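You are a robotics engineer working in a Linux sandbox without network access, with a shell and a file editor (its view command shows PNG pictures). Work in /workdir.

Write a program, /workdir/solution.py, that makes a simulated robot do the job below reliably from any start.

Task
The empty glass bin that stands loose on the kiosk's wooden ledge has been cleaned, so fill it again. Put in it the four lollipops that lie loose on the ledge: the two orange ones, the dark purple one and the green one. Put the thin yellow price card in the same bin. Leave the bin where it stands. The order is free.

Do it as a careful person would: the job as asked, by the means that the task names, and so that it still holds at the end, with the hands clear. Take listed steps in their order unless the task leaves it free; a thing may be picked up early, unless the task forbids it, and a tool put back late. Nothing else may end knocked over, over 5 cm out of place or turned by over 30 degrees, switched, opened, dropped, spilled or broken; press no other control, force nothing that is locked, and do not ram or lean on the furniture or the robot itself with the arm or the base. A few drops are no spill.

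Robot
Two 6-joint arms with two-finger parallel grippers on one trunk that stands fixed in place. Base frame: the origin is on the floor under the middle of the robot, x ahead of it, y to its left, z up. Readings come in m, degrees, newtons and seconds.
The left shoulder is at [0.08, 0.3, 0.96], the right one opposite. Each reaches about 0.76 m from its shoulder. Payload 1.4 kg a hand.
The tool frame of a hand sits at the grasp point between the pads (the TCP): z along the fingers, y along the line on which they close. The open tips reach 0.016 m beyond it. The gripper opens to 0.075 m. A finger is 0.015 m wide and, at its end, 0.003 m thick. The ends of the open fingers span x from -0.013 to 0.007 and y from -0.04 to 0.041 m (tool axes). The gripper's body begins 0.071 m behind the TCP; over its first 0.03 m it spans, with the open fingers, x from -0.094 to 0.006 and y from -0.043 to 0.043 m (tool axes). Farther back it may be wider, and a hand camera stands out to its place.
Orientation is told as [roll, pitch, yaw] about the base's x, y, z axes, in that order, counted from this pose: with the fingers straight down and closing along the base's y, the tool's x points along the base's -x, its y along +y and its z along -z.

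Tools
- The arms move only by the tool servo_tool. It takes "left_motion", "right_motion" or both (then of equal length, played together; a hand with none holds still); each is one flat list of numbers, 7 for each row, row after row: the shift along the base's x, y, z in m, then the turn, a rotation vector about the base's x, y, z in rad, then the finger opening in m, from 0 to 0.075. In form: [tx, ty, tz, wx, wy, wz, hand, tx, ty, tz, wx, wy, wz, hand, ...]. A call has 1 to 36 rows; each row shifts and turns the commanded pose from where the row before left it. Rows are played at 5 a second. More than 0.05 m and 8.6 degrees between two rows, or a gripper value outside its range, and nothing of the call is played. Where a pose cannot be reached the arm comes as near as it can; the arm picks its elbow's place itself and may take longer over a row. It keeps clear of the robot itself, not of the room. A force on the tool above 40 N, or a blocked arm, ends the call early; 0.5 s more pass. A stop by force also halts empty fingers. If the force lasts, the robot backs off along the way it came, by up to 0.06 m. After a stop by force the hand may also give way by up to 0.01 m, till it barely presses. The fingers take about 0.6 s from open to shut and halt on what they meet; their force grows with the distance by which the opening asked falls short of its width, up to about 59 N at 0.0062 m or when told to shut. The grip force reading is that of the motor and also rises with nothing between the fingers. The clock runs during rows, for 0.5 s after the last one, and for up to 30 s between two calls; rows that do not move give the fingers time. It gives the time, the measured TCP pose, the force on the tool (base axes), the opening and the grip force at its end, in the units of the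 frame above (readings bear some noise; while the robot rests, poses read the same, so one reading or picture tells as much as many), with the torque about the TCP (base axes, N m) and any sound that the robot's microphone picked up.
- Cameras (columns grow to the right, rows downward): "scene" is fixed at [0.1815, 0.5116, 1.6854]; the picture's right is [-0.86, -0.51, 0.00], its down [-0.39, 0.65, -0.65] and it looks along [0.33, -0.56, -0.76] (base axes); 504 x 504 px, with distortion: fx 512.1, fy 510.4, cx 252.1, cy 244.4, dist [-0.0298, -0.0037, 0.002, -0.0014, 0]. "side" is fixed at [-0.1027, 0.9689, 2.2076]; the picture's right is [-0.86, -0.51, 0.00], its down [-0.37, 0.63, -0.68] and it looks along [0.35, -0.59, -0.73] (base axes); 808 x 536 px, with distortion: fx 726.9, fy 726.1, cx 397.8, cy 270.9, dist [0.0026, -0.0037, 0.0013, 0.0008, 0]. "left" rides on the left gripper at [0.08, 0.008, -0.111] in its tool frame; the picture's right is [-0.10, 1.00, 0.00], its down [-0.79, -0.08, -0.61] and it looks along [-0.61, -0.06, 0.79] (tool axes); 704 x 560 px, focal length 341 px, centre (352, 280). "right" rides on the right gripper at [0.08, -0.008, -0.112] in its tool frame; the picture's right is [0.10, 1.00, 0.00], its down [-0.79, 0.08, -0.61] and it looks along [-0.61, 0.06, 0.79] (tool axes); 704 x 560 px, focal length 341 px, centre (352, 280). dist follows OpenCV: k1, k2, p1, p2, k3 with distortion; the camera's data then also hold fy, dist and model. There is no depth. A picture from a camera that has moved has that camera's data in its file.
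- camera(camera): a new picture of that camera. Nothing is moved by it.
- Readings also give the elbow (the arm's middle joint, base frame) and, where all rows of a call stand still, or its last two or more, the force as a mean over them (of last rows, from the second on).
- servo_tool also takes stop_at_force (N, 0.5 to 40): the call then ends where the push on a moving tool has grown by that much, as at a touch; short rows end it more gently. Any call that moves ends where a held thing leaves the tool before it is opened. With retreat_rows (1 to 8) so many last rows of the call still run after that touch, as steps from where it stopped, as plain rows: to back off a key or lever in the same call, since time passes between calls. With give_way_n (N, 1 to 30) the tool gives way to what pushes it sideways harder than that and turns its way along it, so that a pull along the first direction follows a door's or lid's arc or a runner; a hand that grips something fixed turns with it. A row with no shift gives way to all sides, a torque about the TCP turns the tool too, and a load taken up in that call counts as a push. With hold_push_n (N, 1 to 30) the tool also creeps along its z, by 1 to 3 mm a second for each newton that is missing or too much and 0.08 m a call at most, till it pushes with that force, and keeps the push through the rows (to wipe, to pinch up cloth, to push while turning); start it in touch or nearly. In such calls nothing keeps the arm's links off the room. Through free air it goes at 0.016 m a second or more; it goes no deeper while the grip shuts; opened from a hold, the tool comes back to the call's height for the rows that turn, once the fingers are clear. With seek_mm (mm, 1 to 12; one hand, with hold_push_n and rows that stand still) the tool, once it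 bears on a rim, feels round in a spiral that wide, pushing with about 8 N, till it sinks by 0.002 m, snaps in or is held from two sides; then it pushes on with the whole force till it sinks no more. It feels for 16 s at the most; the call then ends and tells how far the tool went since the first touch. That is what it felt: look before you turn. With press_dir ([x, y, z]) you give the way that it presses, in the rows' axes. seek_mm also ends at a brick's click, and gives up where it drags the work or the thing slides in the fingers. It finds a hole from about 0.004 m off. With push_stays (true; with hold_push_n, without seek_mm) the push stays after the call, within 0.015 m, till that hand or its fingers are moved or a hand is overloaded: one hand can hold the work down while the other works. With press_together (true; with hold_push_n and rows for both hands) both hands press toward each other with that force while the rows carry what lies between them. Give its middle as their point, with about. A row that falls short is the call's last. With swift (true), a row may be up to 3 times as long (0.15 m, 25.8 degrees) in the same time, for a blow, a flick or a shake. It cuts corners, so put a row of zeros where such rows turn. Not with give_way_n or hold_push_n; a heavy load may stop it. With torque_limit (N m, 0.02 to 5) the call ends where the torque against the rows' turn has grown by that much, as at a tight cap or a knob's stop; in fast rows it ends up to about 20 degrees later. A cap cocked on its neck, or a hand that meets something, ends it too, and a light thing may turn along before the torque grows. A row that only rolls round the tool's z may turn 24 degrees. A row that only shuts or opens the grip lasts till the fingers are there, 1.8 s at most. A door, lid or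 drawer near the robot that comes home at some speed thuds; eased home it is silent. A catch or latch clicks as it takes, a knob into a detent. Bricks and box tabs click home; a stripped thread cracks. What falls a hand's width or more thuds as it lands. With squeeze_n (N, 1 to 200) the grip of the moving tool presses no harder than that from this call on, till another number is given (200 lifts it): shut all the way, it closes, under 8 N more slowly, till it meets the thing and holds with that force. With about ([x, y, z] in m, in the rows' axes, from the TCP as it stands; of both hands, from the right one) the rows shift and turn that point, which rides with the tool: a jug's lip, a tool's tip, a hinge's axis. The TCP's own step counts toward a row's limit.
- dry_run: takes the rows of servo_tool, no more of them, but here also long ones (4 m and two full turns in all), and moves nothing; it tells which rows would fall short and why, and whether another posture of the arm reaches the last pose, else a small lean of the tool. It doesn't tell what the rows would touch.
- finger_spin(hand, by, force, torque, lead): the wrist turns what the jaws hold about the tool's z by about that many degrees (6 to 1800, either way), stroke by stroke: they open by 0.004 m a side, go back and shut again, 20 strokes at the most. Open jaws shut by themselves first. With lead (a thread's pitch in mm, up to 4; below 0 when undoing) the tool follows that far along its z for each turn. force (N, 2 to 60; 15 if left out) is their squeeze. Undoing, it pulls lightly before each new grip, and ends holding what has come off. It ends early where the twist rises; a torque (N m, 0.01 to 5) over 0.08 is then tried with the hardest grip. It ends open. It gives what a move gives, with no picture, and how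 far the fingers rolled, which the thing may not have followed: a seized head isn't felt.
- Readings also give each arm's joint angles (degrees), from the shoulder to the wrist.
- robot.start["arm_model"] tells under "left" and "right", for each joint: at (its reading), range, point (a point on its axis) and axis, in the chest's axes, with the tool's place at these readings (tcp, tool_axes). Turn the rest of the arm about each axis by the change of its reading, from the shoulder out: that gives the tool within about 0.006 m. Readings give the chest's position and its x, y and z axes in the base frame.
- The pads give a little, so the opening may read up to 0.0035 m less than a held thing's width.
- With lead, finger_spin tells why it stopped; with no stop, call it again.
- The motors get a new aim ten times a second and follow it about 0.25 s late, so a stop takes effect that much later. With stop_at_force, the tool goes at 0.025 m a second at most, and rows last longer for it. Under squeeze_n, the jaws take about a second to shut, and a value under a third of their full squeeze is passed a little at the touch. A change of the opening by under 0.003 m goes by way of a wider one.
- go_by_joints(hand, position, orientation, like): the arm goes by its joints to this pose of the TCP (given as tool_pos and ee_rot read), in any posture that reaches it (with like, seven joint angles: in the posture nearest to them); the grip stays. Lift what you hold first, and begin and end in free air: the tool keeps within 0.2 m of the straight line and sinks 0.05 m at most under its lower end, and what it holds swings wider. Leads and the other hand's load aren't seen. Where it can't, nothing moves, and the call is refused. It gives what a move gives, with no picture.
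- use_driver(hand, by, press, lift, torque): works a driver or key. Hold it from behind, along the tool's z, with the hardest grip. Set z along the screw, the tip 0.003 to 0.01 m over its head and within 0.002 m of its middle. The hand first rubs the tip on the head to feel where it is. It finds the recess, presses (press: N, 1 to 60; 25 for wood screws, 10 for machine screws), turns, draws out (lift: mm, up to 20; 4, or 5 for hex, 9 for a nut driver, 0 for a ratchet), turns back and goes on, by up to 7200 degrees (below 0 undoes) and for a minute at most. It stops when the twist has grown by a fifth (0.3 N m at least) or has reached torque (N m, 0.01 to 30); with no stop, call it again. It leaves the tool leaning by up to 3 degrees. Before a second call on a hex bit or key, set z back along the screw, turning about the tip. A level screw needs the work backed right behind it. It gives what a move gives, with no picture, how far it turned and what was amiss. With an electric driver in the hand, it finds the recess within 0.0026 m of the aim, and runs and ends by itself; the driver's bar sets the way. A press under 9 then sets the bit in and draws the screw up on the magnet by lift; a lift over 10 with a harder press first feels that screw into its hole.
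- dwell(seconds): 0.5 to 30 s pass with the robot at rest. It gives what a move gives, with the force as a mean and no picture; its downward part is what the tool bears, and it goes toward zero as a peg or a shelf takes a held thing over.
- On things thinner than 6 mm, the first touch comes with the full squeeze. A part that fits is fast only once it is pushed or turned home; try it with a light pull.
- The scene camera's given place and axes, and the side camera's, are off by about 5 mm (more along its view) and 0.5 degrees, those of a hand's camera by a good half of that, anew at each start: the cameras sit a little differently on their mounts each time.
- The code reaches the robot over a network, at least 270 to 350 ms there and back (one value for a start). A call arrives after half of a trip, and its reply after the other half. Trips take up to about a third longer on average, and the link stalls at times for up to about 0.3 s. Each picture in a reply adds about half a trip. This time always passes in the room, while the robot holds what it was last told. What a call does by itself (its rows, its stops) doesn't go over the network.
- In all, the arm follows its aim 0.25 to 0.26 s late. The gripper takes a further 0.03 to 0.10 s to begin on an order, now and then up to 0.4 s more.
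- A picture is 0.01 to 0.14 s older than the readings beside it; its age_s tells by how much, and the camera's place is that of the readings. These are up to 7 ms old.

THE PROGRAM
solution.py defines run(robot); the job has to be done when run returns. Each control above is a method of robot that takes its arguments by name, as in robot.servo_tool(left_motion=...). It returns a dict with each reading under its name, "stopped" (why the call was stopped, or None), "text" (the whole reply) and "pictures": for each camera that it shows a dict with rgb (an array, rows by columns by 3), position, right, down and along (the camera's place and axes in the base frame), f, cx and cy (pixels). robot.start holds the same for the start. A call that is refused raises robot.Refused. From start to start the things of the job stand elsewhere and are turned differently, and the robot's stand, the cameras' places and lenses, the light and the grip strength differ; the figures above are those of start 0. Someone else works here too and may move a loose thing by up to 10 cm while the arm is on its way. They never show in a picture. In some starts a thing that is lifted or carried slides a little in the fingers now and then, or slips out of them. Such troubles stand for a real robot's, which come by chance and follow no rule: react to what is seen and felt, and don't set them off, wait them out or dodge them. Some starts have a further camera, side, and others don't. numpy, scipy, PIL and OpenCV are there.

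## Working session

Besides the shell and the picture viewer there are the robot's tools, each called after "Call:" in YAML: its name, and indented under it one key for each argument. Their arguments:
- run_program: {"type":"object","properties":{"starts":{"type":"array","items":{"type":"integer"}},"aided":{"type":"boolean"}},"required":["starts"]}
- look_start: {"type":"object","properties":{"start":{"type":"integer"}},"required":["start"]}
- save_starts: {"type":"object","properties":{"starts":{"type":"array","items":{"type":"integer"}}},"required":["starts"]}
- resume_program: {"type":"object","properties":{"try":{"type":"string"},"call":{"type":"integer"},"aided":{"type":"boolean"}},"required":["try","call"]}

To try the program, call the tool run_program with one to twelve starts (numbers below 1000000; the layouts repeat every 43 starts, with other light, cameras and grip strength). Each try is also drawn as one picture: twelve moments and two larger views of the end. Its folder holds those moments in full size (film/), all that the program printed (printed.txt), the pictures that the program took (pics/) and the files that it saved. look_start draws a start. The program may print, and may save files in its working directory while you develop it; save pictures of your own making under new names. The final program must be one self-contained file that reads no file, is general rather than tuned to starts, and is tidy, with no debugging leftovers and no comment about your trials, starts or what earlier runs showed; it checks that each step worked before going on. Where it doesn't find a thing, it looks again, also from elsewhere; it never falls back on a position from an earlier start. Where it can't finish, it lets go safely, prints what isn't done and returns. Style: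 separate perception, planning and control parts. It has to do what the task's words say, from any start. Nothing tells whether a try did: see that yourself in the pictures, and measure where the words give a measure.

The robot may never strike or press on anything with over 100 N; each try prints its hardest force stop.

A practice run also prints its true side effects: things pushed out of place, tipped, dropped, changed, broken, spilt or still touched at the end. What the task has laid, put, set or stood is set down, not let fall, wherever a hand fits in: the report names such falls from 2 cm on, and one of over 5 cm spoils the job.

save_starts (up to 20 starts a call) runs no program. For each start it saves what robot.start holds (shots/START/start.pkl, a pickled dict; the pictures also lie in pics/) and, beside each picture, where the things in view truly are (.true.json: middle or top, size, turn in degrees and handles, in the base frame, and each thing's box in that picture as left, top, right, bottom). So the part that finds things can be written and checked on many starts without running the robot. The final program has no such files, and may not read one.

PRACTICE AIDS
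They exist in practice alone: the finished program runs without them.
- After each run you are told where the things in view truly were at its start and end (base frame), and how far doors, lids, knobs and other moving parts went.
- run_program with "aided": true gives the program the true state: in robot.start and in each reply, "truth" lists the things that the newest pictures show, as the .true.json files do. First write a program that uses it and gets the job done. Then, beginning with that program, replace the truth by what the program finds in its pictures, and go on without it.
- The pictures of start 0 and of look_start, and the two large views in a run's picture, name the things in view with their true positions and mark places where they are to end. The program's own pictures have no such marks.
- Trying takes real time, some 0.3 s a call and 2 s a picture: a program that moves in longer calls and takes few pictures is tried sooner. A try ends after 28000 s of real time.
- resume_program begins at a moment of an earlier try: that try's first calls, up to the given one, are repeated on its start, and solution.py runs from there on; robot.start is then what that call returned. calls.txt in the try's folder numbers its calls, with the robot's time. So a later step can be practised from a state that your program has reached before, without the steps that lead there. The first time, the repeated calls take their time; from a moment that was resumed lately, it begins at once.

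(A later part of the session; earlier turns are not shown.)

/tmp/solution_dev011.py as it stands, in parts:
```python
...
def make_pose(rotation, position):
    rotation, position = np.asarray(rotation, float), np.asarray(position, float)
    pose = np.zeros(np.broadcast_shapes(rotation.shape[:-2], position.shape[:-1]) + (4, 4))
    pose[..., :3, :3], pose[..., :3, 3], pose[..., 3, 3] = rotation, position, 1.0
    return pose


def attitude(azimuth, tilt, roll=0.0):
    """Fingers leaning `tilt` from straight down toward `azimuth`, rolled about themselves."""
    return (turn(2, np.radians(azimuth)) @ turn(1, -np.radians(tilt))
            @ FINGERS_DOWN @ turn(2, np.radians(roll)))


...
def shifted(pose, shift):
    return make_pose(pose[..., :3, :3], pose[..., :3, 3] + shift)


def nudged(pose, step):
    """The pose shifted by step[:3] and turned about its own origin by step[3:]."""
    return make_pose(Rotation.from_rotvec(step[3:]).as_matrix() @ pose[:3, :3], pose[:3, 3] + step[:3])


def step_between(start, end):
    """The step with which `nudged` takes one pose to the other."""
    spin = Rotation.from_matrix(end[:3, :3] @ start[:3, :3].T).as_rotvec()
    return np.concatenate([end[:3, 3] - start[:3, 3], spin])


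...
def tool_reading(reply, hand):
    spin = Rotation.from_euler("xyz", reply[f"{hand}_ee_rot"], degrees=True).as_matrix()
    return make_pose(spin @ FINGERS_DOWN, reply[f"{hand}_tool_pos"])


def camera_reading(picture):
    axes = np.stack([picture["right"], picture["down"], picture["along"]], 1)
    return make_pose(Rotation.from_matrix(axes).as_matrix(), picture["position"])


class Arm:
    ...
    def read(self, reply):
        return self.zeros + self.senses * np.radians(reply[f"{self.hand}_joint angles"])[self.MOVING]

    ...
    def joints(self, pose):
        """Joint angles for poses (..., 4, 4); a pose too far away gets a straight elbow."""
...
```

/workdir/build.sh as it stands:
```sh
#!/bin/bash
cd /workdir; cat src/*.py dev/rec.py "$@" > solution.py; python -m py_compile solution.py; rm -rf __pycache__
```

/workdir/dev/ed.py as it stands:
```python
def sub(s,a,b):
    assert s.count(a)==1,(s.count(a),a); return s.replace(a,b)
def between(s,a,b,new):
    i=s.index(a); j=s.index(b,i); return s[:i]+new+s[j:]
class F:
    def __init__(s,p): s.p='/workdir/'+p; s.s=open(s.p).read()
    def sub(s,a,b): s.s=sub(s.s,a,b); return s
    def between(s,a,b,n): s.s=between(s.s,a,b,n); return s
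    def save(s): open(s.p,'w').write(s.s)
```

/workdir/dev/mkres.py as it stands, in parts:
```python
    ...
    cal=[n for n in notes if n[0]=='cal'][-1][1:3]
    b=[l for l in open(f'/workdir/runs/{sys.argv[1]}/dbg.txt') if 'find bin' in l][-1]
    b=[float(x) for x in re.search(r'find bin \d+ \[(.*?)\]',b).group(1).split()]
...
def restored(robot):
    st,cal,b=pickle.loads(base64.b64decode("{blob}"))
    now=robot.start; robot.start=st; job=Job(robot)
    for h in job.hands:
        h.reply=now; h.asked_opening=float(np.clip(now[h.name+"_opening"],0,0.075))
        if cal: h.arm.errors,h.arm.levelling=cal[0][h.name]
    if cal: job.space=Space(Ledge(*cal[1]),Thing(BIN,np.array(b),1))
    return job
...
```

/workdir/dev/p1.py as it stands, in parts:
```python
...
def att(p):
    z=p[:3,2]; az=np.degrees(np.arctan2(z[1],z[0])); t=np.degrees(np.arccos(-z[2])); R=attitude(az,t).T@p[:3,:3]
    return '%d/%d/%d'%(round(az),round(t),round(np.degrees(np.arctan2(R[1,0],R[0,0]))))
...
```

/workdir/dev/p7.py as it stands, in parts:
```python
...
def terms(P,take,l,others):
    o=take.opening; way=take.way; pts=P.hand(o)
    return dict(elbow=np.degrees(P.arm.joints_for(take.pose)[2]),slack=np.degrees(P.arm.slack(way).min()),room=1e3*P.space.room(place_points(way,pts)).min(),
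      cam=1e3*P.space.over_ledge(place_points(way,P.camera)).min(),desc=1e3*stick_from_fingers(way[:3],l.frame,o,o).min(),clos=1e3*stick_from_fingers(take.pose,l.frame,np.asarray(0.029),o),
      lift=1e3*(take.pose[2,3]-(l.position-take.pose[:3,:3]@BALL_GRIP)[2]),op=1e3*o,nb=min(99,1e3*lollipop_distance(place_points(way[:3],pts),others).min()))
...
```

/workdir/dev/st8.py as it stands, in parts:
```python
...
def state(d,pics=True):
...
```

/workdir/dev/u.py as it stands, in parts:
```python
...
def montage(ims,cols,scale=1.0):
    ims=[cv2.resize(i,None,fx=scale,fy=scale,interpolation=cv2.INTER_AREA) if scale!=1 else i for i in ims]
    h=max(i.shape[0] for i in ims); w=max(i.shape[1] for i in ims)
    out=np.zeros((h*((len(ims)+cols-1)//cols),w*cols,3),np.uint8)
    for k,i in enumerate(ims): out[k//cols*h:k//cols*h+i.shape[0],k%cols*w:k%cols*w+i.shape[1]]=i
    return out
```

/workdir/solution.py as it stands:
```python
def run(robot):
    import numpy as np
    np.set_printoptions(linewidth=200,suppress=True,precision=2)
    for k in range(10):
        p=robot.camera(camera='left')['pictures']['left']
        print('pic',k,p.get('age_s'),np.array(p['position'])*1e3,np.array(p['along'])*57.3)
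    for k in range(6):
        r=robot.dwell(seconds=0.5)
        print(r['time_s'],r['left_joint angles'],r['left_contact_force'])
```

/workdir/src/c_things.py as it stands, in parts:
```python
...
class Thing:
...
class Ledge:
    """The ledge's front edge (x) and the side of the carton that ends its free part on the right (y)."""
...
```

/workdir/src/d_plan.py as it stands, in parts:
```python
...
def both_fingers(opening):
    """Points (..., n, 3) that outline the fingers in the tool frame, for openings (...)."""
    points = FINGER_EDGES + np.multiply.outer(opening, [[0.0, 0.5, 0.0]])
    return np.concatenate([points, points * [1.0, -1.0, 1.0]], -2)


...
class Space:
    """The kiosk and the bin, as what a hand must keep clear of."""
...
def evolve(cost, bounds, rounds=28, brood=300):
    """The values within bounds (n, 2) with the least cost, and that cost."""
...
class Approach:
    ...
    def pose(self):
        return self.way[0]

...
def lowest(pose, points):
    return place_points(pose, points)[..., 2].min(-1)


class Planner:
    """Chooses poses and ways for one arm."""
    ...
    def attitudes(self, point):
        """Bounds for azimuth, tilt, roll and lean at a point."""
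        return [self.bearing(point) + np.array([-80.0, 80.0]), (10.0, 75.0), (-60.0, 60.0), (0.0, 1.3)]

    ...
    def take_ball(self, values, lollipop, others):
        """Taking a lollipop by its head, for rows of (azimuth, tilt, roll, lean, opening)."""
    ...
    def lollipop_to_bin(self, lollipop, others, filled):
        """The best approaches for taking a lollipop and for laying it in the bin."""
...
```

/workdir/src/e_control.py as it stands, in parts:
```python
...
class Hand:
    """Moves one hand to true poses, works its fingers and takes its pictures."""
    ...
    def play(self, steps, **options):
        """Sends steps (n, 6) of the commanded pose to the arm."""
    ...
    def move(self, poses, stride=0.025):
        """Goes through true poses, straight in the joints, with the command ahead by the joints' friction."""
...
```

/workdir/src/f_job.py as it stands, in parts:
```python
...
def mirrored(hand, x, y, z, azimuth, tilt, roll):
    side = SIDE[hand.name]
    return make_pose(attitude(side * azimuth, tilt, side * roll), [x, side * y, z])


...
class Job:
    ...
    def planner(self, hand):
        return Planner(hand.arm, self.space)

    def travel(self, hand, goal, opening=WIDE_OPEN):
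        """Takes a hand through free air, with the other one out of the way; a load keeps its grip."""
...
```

```bash
cd /workdir/dev; cat > t6.py <<'E'
from st8 import *
d=sys.argv[1]; h=sys.argv[2]; lo,hi=int(sys.argv[3]),int(sys.argv[4])
st,log,notes,arms,space,V=state(d,False)
a=arms[h]; P=tool_reading(st,h); prev=st
print(np.degrees(a.limits).round(0).tolist(), st['arm_model'][h]['range'])
for c,(n,kw,r) in enumerate(log,1):
    if n=='camera' or h+'_motion' not in kw: continue
    rows=np.reshape(kw[h+'_motion'],(-1,7))
    if len(sys.argv)>5: P=tool_reading(prev,h)
    for row in rows: P=nudged(P,row[:6])
    M=tool_reading(r,h); e=step_between(M,P)
    if r['stopped']: P=M
    if lo<=c<=hi: print(c,len(rows),'cmd-read',(e[:3]*1e3).round(1),np.degrees(e[3:]).round(1),'q',np.degrees(a.read(r)).round(1),'dq',np.degrees(a.joints(P)-a.read(r)).round(1), 'sum rows',(rows[:,:3].sum(0)*1e3).round(1))
    prev=r
E
python t6.py 017_start98 left 60 100;  python t6.py 017_start98 left 186 197
```

```text
[[-90.0, 90.0], [-88.0, 118.0], [12.0, 161.0], [-88.0, 88.0], [-88.0, 88.0], [-118.0, 118.0]] [[-148.0, 173.0], [-88.0, 118.0], [0.0, 0.0], [2.0, 175.0], [-88.0, 88.0], [2.0, 178.0], [-118.0, 118.0]]
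63 20 cmd-read [ 2.9 -4.  -2.9] [-0.2 -0.2 -0.5] q [-13.9  28.9  42.3  76.4   4.9 100.2] dq [-0.3  0.5  0.  -0.7  0.3  0.1] sum rows [ 238.6 -165.3   -0.7]
65 31 cmd-read [ 0.5  1.8 -1.6] [-0.   0.6  0.5] q [ -1.7  33.3  36.7  75.1  -2.6 -97.1] dq [ 0.2  0.7 -1.   0.9 -0.  -0.4] sum rows [25.8 40.4  0.6]
67 23 cmd-read [ 1.   0.5 -1.7] [-0.4  0.1 -0.2] q [-1.1 43.4 25.3 72.9 30.3 55.1] dq [ 0.2  0.4 -0.3  0.1  0.6  0.3] sum rows [ 18.1 -13.3 -25.1]
68 6 cmd-read [-0.9 -0.2 -6.4] [0.2 1.  0.2] q [-3.  41.2 42.8 56.3 30.2 53.3] dq [-0.1  0.6  0.1  0.1 -0.3 -0.2] sum rows [  8.2 -18.  -61.4]
69 3 cmd-read [ 0.3 -0.1 -5.7] [0.3 0.5 0.3] q [-3.1 42.4 44.4 54.6 30.1 53.2] dq [-0.2  0.6  0.1 -0.3 -0.4 -0.4] sum rows [  1.7  -1.7 -17. ]
70 6 cmd-read [-0.4 -0.1 -3.6] [0.3 0.5 0.3] q [-3.2 42.6 44.6 54.3 30.1 53.1] dq [-0.1  0.4 -0.1  0.  -0.4 -0.3] sum rows [0. 0. 0.]
71 7 cmd-read [ 1.4  1.6 -3.4] [-0.6  0.3 -0.3] q [-1.  44.3 22.7 75.1 30.4 55.4] dq [ 0.4  0.9 -0.7  0.3  0.8  0.4] sum rows [-10.8  21.5  80.5]
72 10 cmd-read [ 0.7 -1.   6.1] [-0.  -0.9 -0.4] q [-17.7  41.8  23.7  76.2  18.6 106. ] dq [-0.1 -0.1 -1.1  0.4 -0.2  0.4] sum rows [  -1.3 -116.8   31. ]
74 22 cmd-read [ 1.2  3.2 12.7] [-0.2 -1.5  0.8] q [-10.3  40.7  25.2  63.9  16.1 -34.3] dq [ 0.3 -0.6 -1.3  0.3 -0.3 -0.5] sum rows [-1.2 17.4 21.6]
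76 5 cmd-read [0.1 1.1 8.2] [ 0.5 -0.8 -0.2] q [-23.7  43.1  30.   51.1  -7.7 -22.3] dq [-0.1 -0.  -1.7  1.  -0.6  0.6] sum rows [ 19.  -63.7 -43.3]
77 4 cmd-read [ 4.4  1.6 -1.6] [-0.2 -0.4 -0.2] q [-23.3  49.1  27.   48.6  -7.9 -21.8] dq [ 0.3  0.5 -0.3 -0.7  0.4  0.3] sum rows [ 24.9  -3.8 -43.7]
78 2 cmd-read [ 5.3  0.7 -8.3] [-0.2 -0.1  0.5] q [-23.1  49.5  27.6  47.6  -7.4 -21.9] dq [ 0.2  1.1  0.1 -1.2  0.  -0.2] sum rows [  3.   -1.2 -13.1]
79 1 cmd-read [ 6.  -0.6 -3.7] [-0.3 -0.8  0.4] q [-23.4  50.3  27.5  47.7  -7.8 -21.9] dq [ 0.1  0.5  0.3 -1.8 -0.3 -0.2] sum rows [ 0.4 -2.8 -2.4]
80 1 cmd-read [7.7 0.5 9.2] [-1.2 -2.1  0.3] q [-23.2  50.1  28.1  47.2  -7.7 -22.1] dq [ 0.4 -0.5 -0.1 -1.9  0.3 -0.1] sum rows [ 2.5  2.4 12.5]
81 1 cmd-read [10.3 -0.  14.2] [-0.9 -3.   0.1] q [-23.1  49.7  28.7  46.7  -7.3 -22. ] dq [ 0.3 -0.1 -1.6 -1.5 -0.   0.4] sum rows [ 2.7 -0.7  6.5]
82 5 cmd-read [ 7.   1.3 11.5] [-0.6 -2.1  0. ] q [-23.1  49.7  28.5  45.9  -7.3 -22.1] dq [ 0.3 -0.1 -1.4 -0.7 -0.   0.5] sum rows [0. 0. 0.]
83 5 cmd-read [-2.1 -1.4 14.3] [-0.7 -1.4  0.4] q [-23.4  44.8  28.5  51.8  -8.1 -21.8] dq [-0.2 -1.5  0.  -0.  -0.3 -0.6] sum rows [-31.8   6.6  37.7]
84 20 cmd-read [38.2  5.  10.1] [ -0.6  -8.6 -12.7] q [-27.6  47.1  10.8  86.6   6.5  86.2] dq [ 3.6 -2.4  5.6 -9.   3.8 16.4] sum rows [-22.7  11.2  30.4]
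85 7 cmd-read [39.6  7.2 19.8] [  0.2  -8.8 -13.4] q [-10.2  31.3  41.7  75.6   4.4  99.6] dq [ 3.5  0.9 -2.5 -5.2  4.6 16.4] sum rows [ 10.4 163.8  -6.5]
87 32 cmd-read [39.5  7.  10.8] [  4.9   7.6 -11.5] q [   0.7   33.6   36.8   74.7   -5.1 -103.1] dq [  0.5  20.8 -36.8  22.4  -1.1  12.9] sum rows [23.7 33.3  2.4]
89 14 cmd-read [37.5  3.1 13.5] [15.2  1.6 -1.2] q [ -9.   22.4  74.2  11.4 -17.5 -22. ] dq [ -2.3  10.3 -17.2   6.4  -8.7  12.8] sum rows [ 47.3 -34.5 -23.2]
90 6 cmd-read [37.9  4.7  0.4] [15.2  3.  -1.4] q [ -8.9  26.5  83.5  -3.  -17.6 -22. ] dq [ -1.9  10.2 -16.    6.5  -8.1  13. ] sum rows [  7.    2.3 -75.1]
91 3 cmd-read [37.6  5.1  0.9] [15.2  3.2 -1.3] q [ -8.9  27.8  85.2  -6.2 -17.4 -21.8] dq [ -1.9  10.  -16.2   7.4  -8.   12.9] sum rows [  0.5  -0.5 -13.9]
92 1 cmd-read [39.3  4.7  4.3] [15.2  3.2 -1.4] q [ -8.8  27.9  85.2  -6.1 -17.4 -21.8] dq [ -2.   10.1 -17.3   8.1  -8.1  12.9] sum rows [1.7 0.  2.9]
93 6 cmd-read [39.   5.2  3.8] [15.1  3.1 -1.2] q [ -8.9  27.9  84.8  -5.7 -17.3 -21.7] dq [ -1.9  10.1 -16.9   7.7  -8.2  12.8] sum rows [0. 0. 0.]
94 7 cmd-read [38.5  3.  20.6] [14.7  1.3 -0.9] q [ -9.   22.7  75.7   9.5 -17.7 -21.9] dq [ -2.3  10.2 -18.6   7.6  -8.5  12.3] sum rows [-7.5 -2.  85.6]
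95 22 cmd-read [38.9  1.8  8.8] [ -1.8 -10.3 -11.8] q [-12.8  41.4  12.4  87.6  24.1 114.9] dq [  3.7   8.2 -12.4   1.    6.8  15.7] sum rows [-54.1 -94.2  76. ]
97 34 cmd-read [39.7  1.  19.1] [  8.7   3.7 -10.7] q [ -19.6   40.9   28.3   67.2   -6.3 -101.4] dq [  1.2  14.7 -28.3  18.3  -0.7  13.9] sum rows [ 21.1 -65.7 -43.4]
99 13 cmd-read [57.8 -4.9 -2.9] [ 55.5 -10.1 -37.7] q [-22.9  40.2  32.   56.9 -13.3 -73.8] dq [ 0.   0.  -0.1  0.1 -0.   0.1] sum rows [ 24.3 -19.4 -27.7]
100 27 cmd-read [-0.1 -0.6  0.2] [ 0.2 -0.1 -0.3] q [-31.4  41.8  27.5  59.8   8.1  96.6] dq [-0.   0.2 -0.2  0.2  0.   0.3] sum rows [-14.2 -63.8  17.5]
[[-90.0, 90.0], [-88.0, 118.0], [12.0, 161.0], [-88.0, 88.0], [-88.0, 88.0], [-118.0, 118.0]] [[-148.0, 173.0], [-88.0, 118.0], [0.0, 0.0], [2.0, 175.0], [-88.0, 88.0], [2.0, 178.0], [-118.0, 118.0]]
186 30 cmd-read [ 1.   1.6 -2.2] [ 0.1 -0.2  0.6] q [  -8.5   44.1   25.7   60.4  -12.8 -104. ] dq [ 0.1 -0.4  1.4 -1.2 -0.3 -0.3] sum rows [15.9 -4.4 -7.8]
188 19 cmd-read [-0.2 -3.4  2.7] [ 0.1 -0.4 -1.1] q [-9.5 41.6 40.7 29.5  2.9 21.4] dq [-0.2 -0.2  0.1 -0.1  0.7  0.6] sum rows [ 22.3  -6.9 -22.1]
189 1 cmd-read [-0.2 -1.7 -0.5] [ 0.4 -0.2 -0.8] q [-9.6 41.5 41.1 28.8  2.8 21.4] dq [-0.1 -0.1  0.5 -0.4  0.4  0.7] sum rows [ 1.2  0.8 -2.4]
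190 8 cmd-read [ 1.8 -3.6 -7.2] [ 0.1  0.1 -0.3] q [-9.9 60.2 21.8 30.2  2.6 21.4] dq [-0.3  1.1 -0.6 -0.4  0.  -0. ] sum rows [ 52.2 -13.1 -72.4]
191 3 cmd-read [-3.  -3.1 -5. ] [ 0.2  0.8 -0.2] q [-9.9 66.8 12.5 31.8  2.7 21.4] dq [-0.4 -0.2  1.1  0.  -0.2 -0.1] sum rows [  9.8  -2.9 -11.2]
192 1 cmd-read [-7.2 -2.3 -9.7] [ 0.4  2.6 -0.2] q [-10.   64.1  16.6  28.2   2.5  21.4] dq [-0.4  0.6 -1.   2.9 -0.2 -0.1] sum rows [-1.9 -0.3  8.6]
193 1 cmd-read [ 1.1 -2.6 -0.6] [-0.1 -0.5 -0.5] q [-10.   65.1  14.2  29.4   2.4  21.4] dq [-0.1 -0.5  1.6 -1.6  0.4  0.1] sum rows [ 9.6  0.4 10.8]
194 6 cmd-read [ 0.  -2.1  3.7] [-0.2 -0.4 -0.5] q [-10.   64.8  16.   27.8   2.5  21.4] dq [-0.1 -0.2 -0.2  0.   0.3  0.1] sum rows [0. 0. 0.]
195 5 cmd-read [ 0.3 -2.   3.6] [-0.2 -0.4 -0.5] q [-10.   64.6  16.4  27.6   2.5  21.4] dq [-0.1 -0.  -0.6  0.2  0.3  0.1] sum rows [0. 0. 0.]
196 9 cmd-read [-2.8  1.5  6.2] [ 0.1 -0.  -0.5] q [-9.4 41.6 42.3 27.2  3.3 21.8] dq [ 0.2 -0.6 -0.3  1.   0.4  0.5] sum rows [-70.1  19.9  65.3]
197 12 cmd-read [-1.6  0.3  3.4] [ 0.1 -0.2 -0.2] q [-7.8 32.2 36.8 77.   4.9 98.8] dq [-0.  -0.4 -0.1  0.4 -0.1  0.3] sum rows [-126.1   56.2   32.8]
```

```bash
cd /workdir/dev; cat > x1.py <<'E'
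def run(robot):
    h=Hand(robot,'left'); a=h.arm; cmd=[tool_reading(robot.start,'left')]
    def go(q,n,idle=0):
        q0=a.joints(cmd[0]); P=a.pose(np.linspace(q0,q,n+1)); P[0]=cmd[0]
        h.play([step_between(x,y) for x,y in zip(P,P[1:])]+[np.zeros(6)]*idle); cmd[0]=P[-1]
    def tell(tag):
        q=a.joints(cmd[0]); dbg(tag,'cmd',np.degrees(q[1:4]).round(1),'read-cmd',np.degrees(a.read(h.reply)-q)[1:4].round(1),(step_between(cmd[0],tool_reading(h.reply,'left'))[:3]*1e3).round(1))
    def wait(tag,n=2):
        for k in range(n): h.reply=robot.dwell(seconds=0.5); tell('   '+tag)
    def Q(bend): return np.radians([70,73-bend*0.52,bend,38-bend*0.48,0,20])
    q=a.joints(cmd[0]); q[0]=np.radians(70); go(q,30); go(Q(40),25); tell('start'); wait('w')
    for b in (36,32,28,24,20,16,12,8,12,16,20,24,28):
        go(Q(b),1); tell('b%d'%b); wait('w',1)
    for b in (16,24,34):
        go(Q(b),8,3); tell('at %d'%b)
        for dz in (0.008,-0.008):
            P=shifted(cmd[0],dz*UP); h.play([step_between(cmd[0],P)]); cmd[0]=P; tell('dz%.0f'%(dz*1e3)); wait('w',1)
    for b in (18,30):
        for n in (4,8):
            go(Q(b+24),12,3); go(Q(b),n); tell('fast to %d in %d'%(b,n)); wait('w',2)
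E
python mkres.py raw x1.py
```

```text
(no output)
```

Call:
run_program:
  starts: [98]
  aided: true

```text
start 98: the program crashed; ended at 11 s after 2 calls; force stops 0; side effects: none; picture: runs/019_start98/film.png
truly, at the start (base frame, m): price card middle [0.612, -0.146, 0.931], turned 11.0 degrees; $ 250 glass bin top [0.615, 0.065, 0.934], turned -90.0 degrees; lollipop middle [0.615, 0.198, 0.939], turned -30.0 degrees; lollipop middle [0.634, 0.241, 0.939], turned -15.0 degrees; lollipop middle [0.626, -0.04, 0.939], turned 160.0 degrees; dotted lollipop middle [0.726, 0.221, 0.939], turned 96.0 degrees; taped note middle [0.547, -0.375, 0.878]; key fob middle [0.617, 0.341, 0.936], turned -125.0 degrees; chocolate wafer middle [0.607, -0.237, 0.941], turned -4.0 degrees; chocolate wafer middle [0.607, -0.237, 0.957], turned -4.0 degrees; sealed wafer carton middle [0.632, -0.349, 0.958], turned -94.0 degrees; wrapped toffee middle [0.606, -0.347, 1.038], turned 75.0 degrees; blue wafer carton middle [0.64, -0.239, 0.964], turned -94.0 degrees; delivery note middle [0.652, 0.369, 0.93]; brass door key middle [0.658, 0.358, 0.932], turned to -0.0 degrees (shut -35.0, open 100.0); steel door key middle [0.66, 0.367, 0.934], turned to 0.0 degrees (shut -35.0, open 100.0)
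truly, at the end (base frame, m): price card middle [0.612, -0.146, 0.931], turned 11.0 degrees; $ 250 glass bin top [0.615, 0.065, 0.934], turned -90.0 degrees; lollipop middle [0.615, 0.198, 0.939], turned -30.0 degrees; lollipop middle [0.634, 0.241, 0.939], turned -15.0 degrees; lollipop middle [0.626, -0.04, 0.939], turned 160.0 degrees; dotted lollipop middle [0.726, 0.221, 0.939], turned 96.0 degrees; taped note middle [0.547, -0.375, 0.878]; chocolate wafer middle [0.607, -0.237, 0.941], turned -4.0 degrees; chocolate wafer middle [0.607, -0.237, 0.957], turned -4.0 degrees; sealed wafer carton middle [0.632, -0.349, 0.958], turned -94.0 degrees; wrapped toffee middle [0.606, -0.347, 1.038], turned 75.0 degrees; blue wafer carton middle [0.64, -0.239, 0.964], turned -94.0 degrees; wrapped toffee middle [0.615, -0.397, 1.038], turned -41.0 degrees; chocolate wafer middle [0.673, -0.241, 0.941], turned -4.0 degrees; wrapped toffee middle [0.637, -0.342, 1.038], turned -108.0 degrees; wrapped toffee middle [0.626, -0.343, 1.055], turned -20.0 degrees
truly, parts that move: brass door key turns from -35 (shut) to 100 (open) degrees: -0 at the start, -0 to -0 on the way, -0 at the end; steel door key turns from -35 (shut) to 100 (open) degrees: 0 at the start, 0 to 0 on the way, 0 at the end
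Traceback (most recent call last):
  File "solution.py", line 1624, in run
    q=a.joints(cmd[0]); q[0]=np.radians(70); go(q,30); go(Q(40),25); tell('start'); wait('w')
                                                       ~~^^^^^^^^^^
  File "solution.py", line 1618, in go
    h.play([step_between(x,y) for x,y in zip(P,P[1:])]+[np.zeros(6)]*idle); cmd[0]=P[-1]
    ~~~~~~^^^^^^^^^^^^^^^^^^^^^^^^^^^^^^^^^^^^^^^^^^^^^^^^^^^^^^^^^^^^^^^^
  File "solution.py", line 1167, in play
    raise Trouble(f"a move was stopped ({self.reply['stopped']})")
<run_path>.Trouble: a move was stopped (stopped in row 14 (left hand): the arm was blocked (hand on something outside); the commanded pose is now the measured one)
```

```bash
cd /workdir; cat runs/019_start98/dbg.txt
```

```text
(no output)
```

View /workdir/runs/019_start98/film.png

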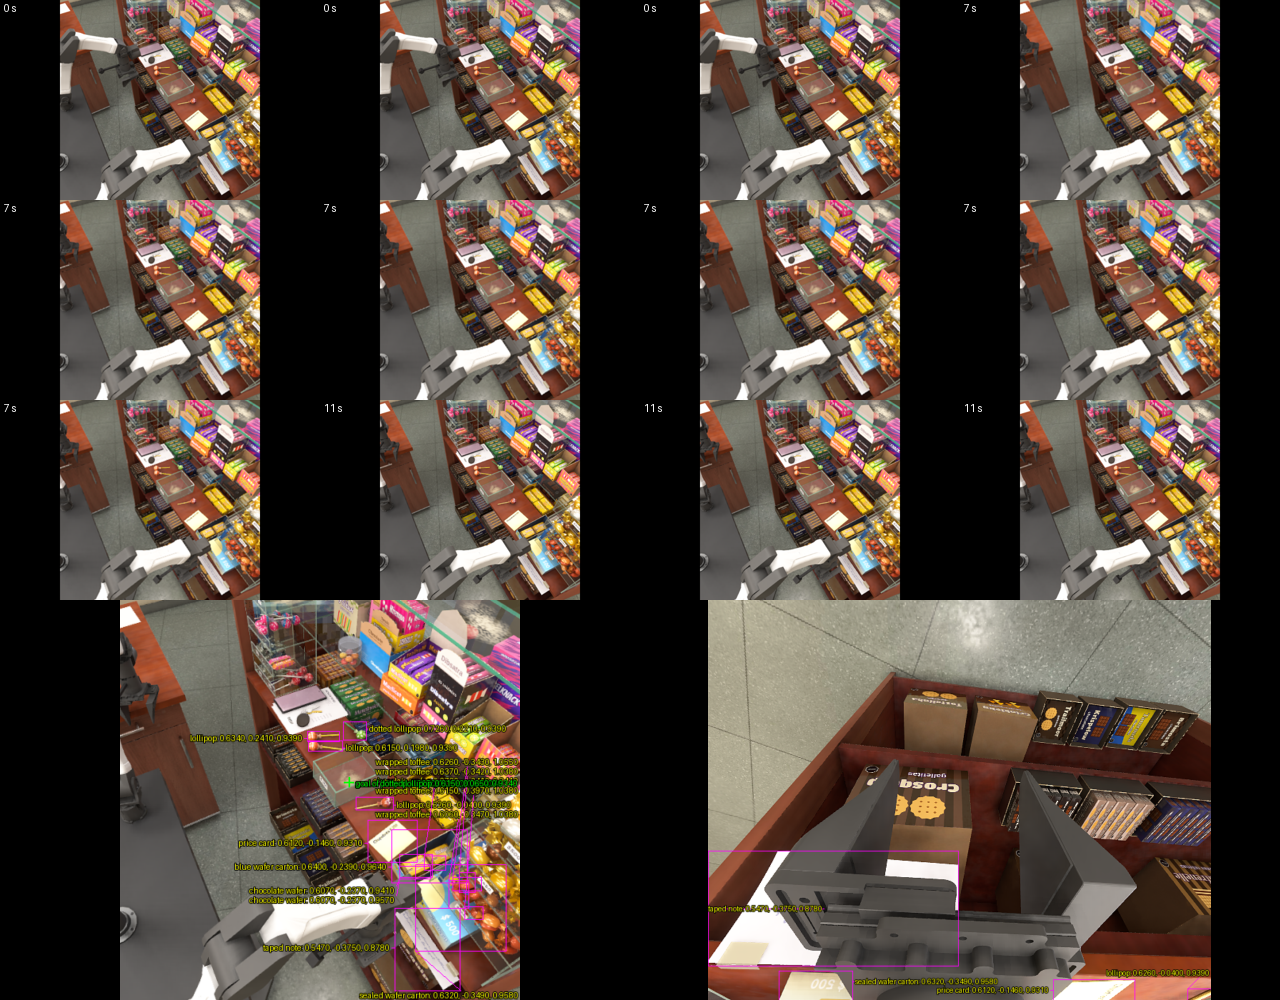

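```bash
cd /workdir/dev; python - <<'E'
from ed import *
F('dev/x1.py').sub("np.radians([70,73-bend*0.52,bend,38-bend*0.48,0,20])","np.radians([65,57-bend*0.52,bend,42-bend*0.48,0,20])").sub("q=a.joints(cmd[0]); q[0]=np.radians(70); go(q,30); go(Q(40),25)","q=np.radians([10,0,85,40,0,0]); go(q,20); q[0]=np.radians(65); go(q,20); go(Q(40),25)").save()
E
python mkres.py raw x1.py
```

```text
(no output)
```

Call:
run_program:
  starts: [98]
  aided: true

```text
start 98: the program ran to its end; ended at 109 s after 62 calls; force stops 0; side effects: none; picture: runs/020_start98/film.png
truly, at the start (base frame, m): price card middle [0.612, -0.146, 0.931], turned 11.0 degrees; $ 250 glass bin top [0.615, 0.065, 0.934], turned -90.0 degrees; lollipop middle [0.615, 0.198, 0.939], turned -30.0 degrees; lollipop middle [0.634, 0.241, 0.939], turned -15.0 degrees; lollipop middle [0.626, -0.04, 0.939], turned 160.0 degrees; dotted lollipop middle [0.726, 0.221, 0.939], turned 96.0 degrees; taped note middle [0.547, -0.375, 0.878]; key fob middle [0.617, 0.341, 0.936], turned -125.0 degrees; chocolate wafer middle [0.607, -0.237, 0.941], turned -4.0 degrees; chocolate wafer middle [0.607, -0.237, 0.957], turned -4.0 degrees; sealed wafer carton middle [0.632, -0.349, 0.958], turned -94.0 degrees; wrapped toffee middle [0.606, -0.347, 1.038], turned 75.0 degrees; blue wafer carton middle [0.64, -0.239, 0.964], turned -94.0 degrees; delivery note middle [0.652, 0.369, 0.93]; brass door key middle [0.658, 0.358, 0.932], turned to -0.0 degrees (shut -35.0, open 100.0); steel door key middle [0.66, 0.367, 0.934], turned to 0.0 degrees (shut -35.0, open 100.0)
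truly, at the end (base frame, m): price card middle [0.612, -0.146, 0.931], turned 11.0 degrees; $ 250 glass bin top [0.615, 0.065, 0.934], turned -90.0 degrees; lollipop middle [0.615, 0.198, 0.939], turned -30.0 degrees; lollipop middle [0.634, 0.241, 0.939], turned -15.0 degrees; lollipop middle [0.626, -0.04, 0.939], turned 160.0 degrees; dotted lollipop middle [0.726, 0.221, 0.939], turned 96.0 degrees; taped note middle [0.547, -0.375, 0.878]; chocolate wafer middle [0.607, -0.237, 0.941], turned -4.0 degrees; chocolate wafer middle [0.607, -0.237, 0.957], turned -4.0 degrees; sealed wafer carton middle [0.632, -0.349, 0.958], turned -94.0 degrees; wrapped toffee middle [0.606, -0.347, 1.038], turned 75.0 degrees; blue wafer carton middle [0.64, -0.239, 0.964], turned -94.0 degrees; wrapped toffee middle [0.615, -0.397, 1.038], turned -41.0 degrees; chocolate wafer middle [0.673, -0.241, 0.941], turned -4.0 degrees; wrapped toffee middle [0.637, -0.342, 1.038], turned -108.0 degrees; wrapped toffee middle [0.626, -0.343, 1.055], turned -20.0 degrees
truly, parts that move: brass door key turns from -35 (shut) to 100 (open) degrees: -0 at the start, -0 to -0 on the way, -0 at the end; steel door key turns from -35 (shut) to 100 (open) degrees: 0 at the start, 0 to 0 on the way, 0 at the end
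```

```bash
cd /workdir; cat runs/020_start98/dbg.txt
```

```text
start cmd [36.2 40.  22.8] read-cmd [-0.9  0.8  0.5] [-3.1 -3.4  0.5]
   w cmd [36.2 40.  22.8] read-cmd [-0.9  0.8  0.5] [-3.  -3.3  0.5]
   w cmd [36.2 40.  22.8] read-cmd [-0.9  0.8  0.5] [-2.9 -3.3  0.5]
b36 cmd [38.3 36.  24.7] read-cmd [-1.2  1.6 -0.7] [-2.5 -2.2  2.6]
   w cmd [38.3 36.  24.7] read-cmd [-1.2  1.6 -0.8] [-2.4 -2.2  2.8]
b32 cmd [40.4 32.  26.6] read-cmd [-0.8  0.7 -0.4] [-2.  -1.1  4.8]
   w cmd [40.4 32.  26.6] read-cmd [-0.9  0.7 -0.4] [-1.9 -1.1  5. ]
b28 cmd [42.4 28.  28.6] read-cmd [-0.4  0.  -0.1] [-1.4 -0.6  4.8]
   w cmd [42.4 28.  28.6] read-cmd [-0.5  0.1 -0.1] [-1.5 -0.7  5. ]
b24 cmd [44.5 24.  30.5] read-cmd [-0.4 -0.2  0.1] [-1.5 -0.9  5.9]
   w cmd [44.5 24.  30.5] read-cmd [-0.4 -0.2  0.1] [-1.4 -0.9  5.6]
b20 cmd [46.6 20.  32.4] read-cmd [-0.7  0.3 -0.2] [-1.5 -0.8  5.2]
   w cmd [46.6 20.  32.4] read-cmd [-0.7  0.3 -0.2] [-1.5 -0.8  5.4]
b16 cmd [48.7 16.  34.3] read-cmd [-0.3 -0.5  0.3] [-1.8 -0.4  5.7]
   w cmd [48.7 16.  34.3] read-cmd [-0.3 -0.5  0.3] [-1.8 -0.4  5.8]
b12 cmd [50.8 12.  36.2] read-cmd [-0.3 -0.6  0.4] [-1.5 -0.8  6.1]
   w cmd [50.8 12.  36.2] read-cmd [-0.3 -0.6  0.4] [-1.5 -0.9  6.4]
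b8 cmd [52.8  8.  38.2] read-cmd [-0.1 -1.   0.5] [-1.4 -0.8  6.9]
   w cmd [52.8  8.  38.2] read-cmd [-0.1 -1.   0.5] [-1.3 -0.9  6.9]
b12 cmd [50.8 12.  36.2] read-cmd [ 1.  -1.8  1. ] [-0.7  1.5 -1.7]
   w cmd [50.8 12.  36.2] read-cmd [ 1.  -1.6  0.9] [-0.3  1.3 -3.1]
b16 cmd [48.7 16.  34.3] read-cmd [ 1.5 -1.5  1.2] [  0.    2.  -10.3]
   w cmd [48.7 16.  34.3] read-cmd [ 1.5 -1.5  1.2] [  0.1   2.  -10.3]
b20 cmd [46.6 20.  32.4] read-cmd [ 1.3 -1.   0.8] [ 0.2  2.1 -9.5]
   w cmd [46.6 20.  32.4] read-cmd [ 1.3 -1.   0.8] [ 0.2  2.1 -9.6]
b24 cmd [44.5 24.  30.5] read-cmd [ 1.3 -1.2  0.9] [ 0.3  2.1 -8.7]
   w cmd [44.5 24.  30.5] read-cmd [ 1.4 -1.2  0.9] [ 0.2  2.2 -8.8]
b28 cmd [42.4 28.  28.6] read-cmd [ 1.1 -0.7  0.7] [ 0.   1.4 -8.8]
   w cmd [42.4 28.  28.6] read-cmd [ 1.1 -0.7  0.7] [ 0.   1.4 -8.9]
at 16 cmd [48.7 16.  34.3] read-cmd [-0.8  0.6 -0.3] [-1.2 -1.4  5.4]
dz8 cmd [53.1  5.3 40.5] read-cmd [ 0.3 -2.6  0.7] [-1.5 -0.4 13.6]
   w cmd [53.1  5.3 40.5] read-cmd [ 0.2 -2.1  0.7] [-1.  -0.9 11. ]
dz-8 cmd [48.7 16.  34.3] read-cmd [0.2 0.  0.2] [-0.2  0.7 -3.9]
   w cmd [48.7 16.  34.3] read-cmd [0.2 0.7 0.1] [-0.3  0.2 -8.3]
at 24 cmd [44.5 24.  30.5] read-cmd [ 1.1 -0.5  0.7] [  0.2   1.6 -10.4]
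dz8 cmd [46.4 18.6 34. ] read-cmd [-0.2  0.8 -0.4] [-0.8  0.2 -3.5]
   w cmd [46.4 18.6 34. ] read-cmd [-0.2  0.8 -0.4] [-0.5  0.2 -2.8]
dz-8 cmd [44.5 24.  30.5] read-cmd [0.8 0.  0.4] [-0.1  1.1 -9.9]
   w cmd [44.5 24.  30.5] read-cmd [0.8 0.  0.4] [  0.2   0.9 -10.4]
at 34 cmd [39.3 34.  25.7] read-cmd [0.8 0.  0.4] [ 0.7  0.7 -9.8]
dz8 cmd [40.3 30.4 28.3] read-cmd [-0.   0.8 -0.3] [-1.   0.4 -5. ]
   w cmd [40.3 30.4 28.3] read-cmd [-0.   0.6 -0.3] [-0.  -0.1 -3.4]
dz-8 cmd [39.3 34.  25.7] read-cmd [ 0.7 -0.4  0.7] [ 0.2  0.7 -6.9]
   w cmd [39.3 34.  25.7] read-cmd [ 0.7 -0.4  0.7] [ 0.2  0.7 -7.1]
fast to 18 in 4 cmd [47.6 18.  33.4] read-cmd [-0.7  0.6 -0.2] [-1.1 -1.4  2.9]
   w cmd [47.6 18.  33.4] read-cmd [-0.6  0.6 -0.2] [-1.2 -1.3  3.1]
   w cmd [47.6 18.  33.4] read-cmd [-0.6  0.6 -0.2] [-1.2 -1.3  3.1]
fast to 18 in 8 cmd [47.6 18.  33.4] read-cmd [-0.7  0.6 -0.3] [-1.2 -1.4  4.7]
   w cmd [47.6 18.  33.4] read-cmd [-0.8  0.6 -0.3] [-1.1 -1.4  5.1]
   w cmd [47.6 18.  33.4] read-cmd [-0.8  0.6 -0.3] [-1.1 -1.4  5.1]
fast to 30 in 4 cmd [41.4 30.  27.6] read-cmd [-0.6  0.5 -0.2] [-0.9 -1.3  3. ]
   w cmd [41.4 30.  27.6] read-cmd [-0.6  0.5 -0.2] [-0.9 -1.3  3.2]
   w cmd [41.4 30.  27.6] read-cmd [-0.6  0.5 -0.2] [-0.9 -1.3  3.2]
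fast to 30 in 8 cmd [41.4 30.  27.6] read-cmd [-0.8  0.7 -0.4] [-0.7 -1.5  4.7]
   w cmd [41.4 30.  27.6] read-cmd [-0.8  0.7 -0.4] [-0.7 -1.5  4.9]
   w cmd [41.4 30.  27.6] read-cmd [-0.8  0.7 -0.4] [-0.7 -1.5  4.9]
```

```bash
cd /workdir/dev; cat > x2.py <<'E'
def run(robot):
    h=Hand(robot,'left'); a=h.arm
    dbg(np.degrees(a.read(robot.start)).round(1),robot.start['left_contact_force'])
    for k in range(6):
        p=robot.camera(camera='left')['pictures']['left']
        dbg('pic',np.degrees(a.joints(camera_reading(p)@np.linalg.inv(a.mount))).round(1))
    for k in range(3):
        r=robot.dwell(seconds=0.5); dbg(np.degrees(a.read(r)).round(1),r['left_contact_force'])
    robot.camera(camera='scene')
E
python mkres.py raw x2.py; python - <<'E'
s=open('/workdir/solution.py').read()
s=s.replace("    h=Hand(robot,'left'); a=h.arm\n    dbg(np","    h=restored(robot).hands[0]; a=h.arm; robot.start=h.reply\n    dbg(np")
open('/workdir/solution.py','w').write(s)
E
```

```text
(no output)
```

Call:
resume_program:
  try: "017_start98"
  call: 192

```text
start 98: the program ran to its end; ended at 583 s after 10 calls; force stops 0; side effects: phone lilac is still touched; invoice is still touched; invoice is still touched; lolly ledge was dropped, not set down; lollipop was let fall 3 cm into its place; lollipop was let fall 7 cm into its place; picture: runs/021_start98/film.png
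truly, at the start (base frame, m): price card middle [0.612, -0.146, 0.931], turned 11.0 degrees; $ 250 glass bin top [0.615, 0.065, 0.934], turned -90.0 degrees; lollipop middle [0.615, 0.198, 0.939], turned -30.0 degrees; lollipop middle [0.634, 0.241, 0.939], turned -15.0 degrees; lollipop middle [0.626, -0.04, 0.939], turned 160.0 degrees; dotted lollipop middle [0.726, 0.221, 0.939], turned 96.0 degrees; taped note middle [0.547, -0.375, 0.878]; key fob middle [0.617, 0.341, 0.936], turned -125.0 degrees; chocolate wafer middle [0.607, -0.237, 0.941], turned -4.0 degrees; chocolate wafer middle [0.607, -0.237, 0.957], turned -4.0 degrees; sealed wafer carton middle [0.632, -0.349, 0.958], turned -94.0 degrees; wrapped toffee middle [0.606, -0.347, 1.038], turned 75.0 degrees; blue wafer carton middle [0.64, -0.239, 0.964], turned -94.0 degrees; delivery note middle [0.652, 0.369, 0.93]; brass door key middle [0.658, 0.358, 0.932], turned to -0.0 degrees (shut -35.0, open 100.0); steel door key middle [0.66, 0.367, 0.934], turned to 0.0 degrees (shut -35.0, open 100.0)
truly, at the end (base frame, m): price card middle [0.612, -0.145, 0.931], turned 11.0 degrees; $ 250 glass bin top [0.62, 0.064, 0.934], turned -91.0 degrees; lollipop middle [0.655, 0.073, 0.943], turned 54.0 degrees; lollipop middle [0.647, 0.097, 0.945], turned 0.0 degrees; lollipop middle [0.651, 0.084, 0.951], turned 136.0 degrees; dotted lollipop middle [0.726, 0.221, 0.939], turned 96.0 degrees; key fob middle [0.665, 0.345, 0.936], turned -107.0 degrees; brass door key middle [0.697, 0.367, 0.932], turned to -22.3 degrees (shut -35.0, open 100.0); steel door key middle [0.698, 0.381, 0.934], turned to -5.2 degrees (shut -35.0, open 100.0); delivery note middle [0.688, 0.375, 0.929]; delivery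 note middle [0.694, 0.382, 0.93]; round sweet middle [0.777, 0.371, 1.07], turned -170.0 degrees; mobile phone middle [0.686, 0.435, 0.935], turned -85.0 degrees; round sweet middle [0.797, 0.358, 1.07], turned -137.0 degrees; round sweet middle [0.784, 0.36, 1.083], turned -119.0 degrees; chocolate tablet middle [0.793, 0.247, 0.875], turned 0.0 degrees
truly, parts that move: brass door key turns from -35 (shut) to 100 (open) degrees: -0 at the start, -22.3 to -0 on the way, -22.3 at the end; steel door key turns from -35 (shut) to 100 (open) degrees: 0 at the start, -5.2 to 0 on the way, -5.2 at the end
```

```bash
cd /workdir; cat runs/021_start98/dbg.txt; cd dev; python - <<'E'
from u import *
fs=sorted([f for f in glob.glob('/workdir/runs/021_start98/pics/*.png')],key=lambda f:int(os.path.basename(f).split('_')[0]))[-7:]
print(fs)
ims=[cv2.imread(f)[...,::-1] for f in (fs[0],fs[5])]+[cv2.resize(cv2.imread(fs[6])[60:320,60:320,::-1],(560,560),interpolation=cv2.INTER_CUBIC)]
save('m.png',montage(ims,3,0.7))
E
```

```text
[  1.2  44.6  64.3 -14.4  11.2  40.2] [-0.2, -0.5, 5.7]
pic [  1.2  44.7  63.9 -14.1  11.3  40.2]
pic [  1.2  44.7  63.9 -14.1  11.3  40.2]
pic [  1.2  44.7  63.9 -14.1  11.3  40.2]
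pic [  1.2  44.7  63.9 -14.1  11.3  40.2]
pic [  1.2  44.7  63.9 -14.1  11.3  40.2]
pic [  1.2  44.7  63.9 -14.1  11.3  40.2]
[  1.2  44.6  64.3 -14.4  11.2  40.3] [-2.2, 0.1, 6.0]
[  1.2  44.6  64.3 -14.4  11.2  40.3] [-2.5, -0.3, 5.6]
[  1.2  44.6  64.3 -14.4  11.2  40.3] [-1.6, -1.0, 5.9]
['/workdir/runs/021_start98/pics/232_left.png', '/workdir/runs/021_start98/pics/233_left.png', '/workdir/runs/021_start98/pics/234_left.png', '/workdir/runs/021_start98/pics/235_left.png', '/workdir/runs/021_start98/pics/236_left.png', '/workdir/runs/021_start98/pics/237_left.png', '/workdir/runs/021_start98/pics/242_scene.png']
```

View /workdir/v/m.png

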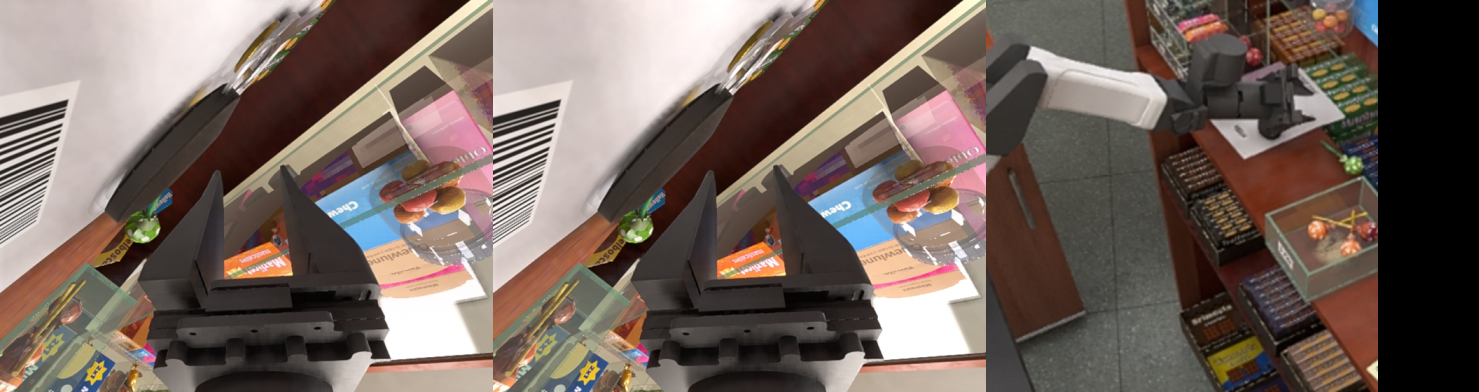

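```bash
cd /workdir/dev; cat > p8.py <<'E'
from st8 import *
exec('def terms'+open('p7.py').read().split('def terms')[1].split("if __name__")[0])
st,log,notes,arms,space,V=state('017_start98',False)
l=Thing(LOLLIPOP,np.array([0.741,0.187,0.9445,1.677]),1)
P=Planner(arms['left'],space)
print(space.ledge,arms['left'].levelling[:3,3],np.degrees(Rotation.from_matrix(arms['left'].levelling[:3,:3]).as_rotvec()),arms['left'].errors[6:9])
for x in (0.741,0.736,0.731):
    l.place[0]=x
    r=P.lollipop_to_bin(l,[],[])
    print(x,att(r[0].pose),'%.0f'%r[0].cost,' '.join('%s %.1f'%kv for kv in terms(P,r[0],l,[]).items()))
    b=P.attitudes(l.position)+[(0.038,0.052)]
    t=P.take_ball(evolve(lambda v:P.take_ball(v,l,[]).cost,b,50,600)[0],l,[])
    print('   alone',att(t.pose),'%.0f'%t.cost,' '.join('%s %.1f'%kv for kv in terms(P,t,l,[]).items()))
E
OMP_NUM_THREADS=1 python p8.py
```

```text
Ledge(front=np.float64(0.5572500000000001), right_end=np.float64(-0.2100000000000001)) [ 0.01   0.    -0.003] [ 0.072 -0.645  0.115] [-0.004  0.001  0.002]
0.741 -15/58/19 35 elbow 15.2 slack 3.2 room 7.9 cam -2.4 desc 5.5 clos 1.9 lift 5.1 op 41.5 nb 99.0
   alone -15/58/21 30 elbow 15.0 slack 3.0 room 8.3 cam -1.4 desc 5.0 clos 2.3 lift 5.0 op 38.0 nb 99.0
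0.736 -16/57/22 15 elbow 15.0 slack 3.0 room 12.9 cam 2.9 desc 5.9 clos 3.0 lift 5.3 op 38.0 nb 99.0
   alone -16/57/21 15 elbow 15.0 slack 3.0 room 13.1 cam 1.8 desc 5.1 clos 2.4 lift 5.0 op 38.0 nb 99.0
0.731 -15/56/19 9 elbow 15.6 slack 3.6 room 15.5 cam 3.4 desc 5.2 clos 1.5 lift 4.9 op 41.6 nb 99.0
   alone -16/56/20 8 elbow 19.0 slack 7.0 room 15.6 cam 3.0 desc 5.2 clos 2.4 lift 5.0 op 38.4 nb 99.0
```

```bash
cd /workdir/dev; cat > x3.py <<'E'
def run(robot):
    job=restored(robot); h=job.hands[1]; h.move(mirrored(h,*PARKED)); P=job.planner(h)
    for tilt,roll in ((75,0),(75,25),(75,-25),(62,0),(62,25),(62,-25)):
        pose=make_pose(attitude(5,tilt,roll),[0.705 if tilt>70 else 0.70,-0.135,1.0]); pose=shifted(pose,(0.931+0.008-lowest(pose,P.camera))*UP)
        job.travel(h,shifted(pose,[-0.02,0,0.05]),0.02); h.move(shifted(pose,0.008*UP),0.012); h.move(pose,0.004)
        out=[]
        for k in range(12):
            h.play([[0,0,-0.002,0,0,0],np.zeros(6)])
            out.append('%.1f/%.1f'%(1e3*(lowest(h.pose,P.camera)-0.931),np.degrees(np.arccos(-h.pose[2,2]))-tilt))
        dbg(tilt,roll,' '.join(out),'fingers %.0f'%(1e3*(lowest(h.pose,both_fingers(0.02))-0.93)))
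        h.play(np.tile([0,0,0.008,0,0,0],(8,1))); h.lag=np.zeros(6)
E
python - <<'E'
from ed import *
F('dev/mkres.py').sub("""if 'find bin' in l][-1]""","""if re.search(r'find bin \\d+ \\[',l)][0]""").sub("job.space=Space(Ledge(*cal[1]),Thing(BIN,np.array(b),1))","job.space=Space(Ledge(*cal[1]),Thing(BIN,np.array([b[0],b[1],0.93,b[3]]),1))").save()
E
python mkres.py 017_start98 x3.py
```

```text
(no output)
```

Call:
run_program:
  starts: [98]
  aided: true

```text
start 98: the program ran to its end; ended at 146 s after 97 calls; force stops 0; side effects: none; picture: runs/022_start98/film.png
truly, at the start (base frame, m): price card middle [0.612, -0.146, 0.931], turned 11.0 degrees; $ 250 glass bin top [0.615, 0.065, 0.934], turned -90.0 degrees; lollipop middle [0.615, 0.198, 0.939], turned -30.0 degrees; lollipop middle [0.634, 0.241, 0.939], turned -15.0 degrees; lollipop middle [0.626, -0.04, 0.939], turned 160.0 degrees; dotted lollipop middle [0.726, 0.221, 0.939], turned 96.0 degrees; taped note middle [0.547, -0.375, 0.878]; key fob middle [0.617, 0.341, 0.936], turned -125.0 degrees; chocolate wafer middle [0.607, -0.237, 0.941], turned -4.0 degrees; chocolate wafer middle [0.607, -0.237, 0.957], turned -4.0 degrees; sealed wafer carton middle [0.632, -0.349, 0.958], turned -94.0 degrees; wrapped toffee middle [0.606, -0.347, 1.038], turned 75.0 degrees; blue wafer carton middle [0.64, -0.239, 0.964], turned -94.0 degrees; delivery note middle [0.652, 0.369, 0.93]; brass door key middle [0.658, 0.358, 0.932], turned to -0.0 degrees (shut -35.0, open 100.0); steel door key middle [0.66, 0.367, 0.934], turned to 0.0 degrees (shut -35.0, open 100.0)
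truly, at the end (base frame, m): price card middle [0.612, -0.146, 0.931], turned 11.0 degrees; $ 250 glass bin top [0.615, 0.065, 0.934], turned -90.0 degrees; lollipop middle [0.615, 0.198, 0.939], turned -30.0 degrees; lollipop middle [0.634, 0.241, 0.939], turned -15.0 degrees; lollipop middle [0.626, -0.04, 0.939], turned 160.0 degrees; dotted lollipop middle [0.726, 0.221, 0.939], turned 96.0 degrees; chocolate wafer middle [0.676, -0.243, 0.957], turned -4.0 degrees; blue wafer carton middle [0.643, -0.24, 0.964], turned -94.0 degrees; chocolate wafer middle [0.676, -0.242, 0.941], turned -4.0 degrees; chocolate wafer middle [0.61, -0.238, 0.957], turned -4.0 degrees; chocolate wafer middle [0.61, -0.238, 0.941], turned -4.0 degrees; alfajor pack middle [0.778, -0.134, 0.875], turned -90.0 degrees; alfajor pack middle [0.778, -0.056, 0.875], turned -90.0 degrees; alfajor pack middle [0.822, -0.134, 0.875], turned -90.0 degrees; yellow alfajor tray middle [0.8, -0.094, 0.895], turned -180.0 degrees; chocolate slab middle [0.662, -0.306, 1.072], turned 180.0 degrees
truly, parts that move: brass door key turns from -35 (shut) to 100 (open) degrees: -0 at the start, -0 to -0 on the way, -0 at the end; steel door key turns from -35 (shut) to 100 (open) degrees: 0 at the start, 0 to 0 on the way, 0 at the end
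```

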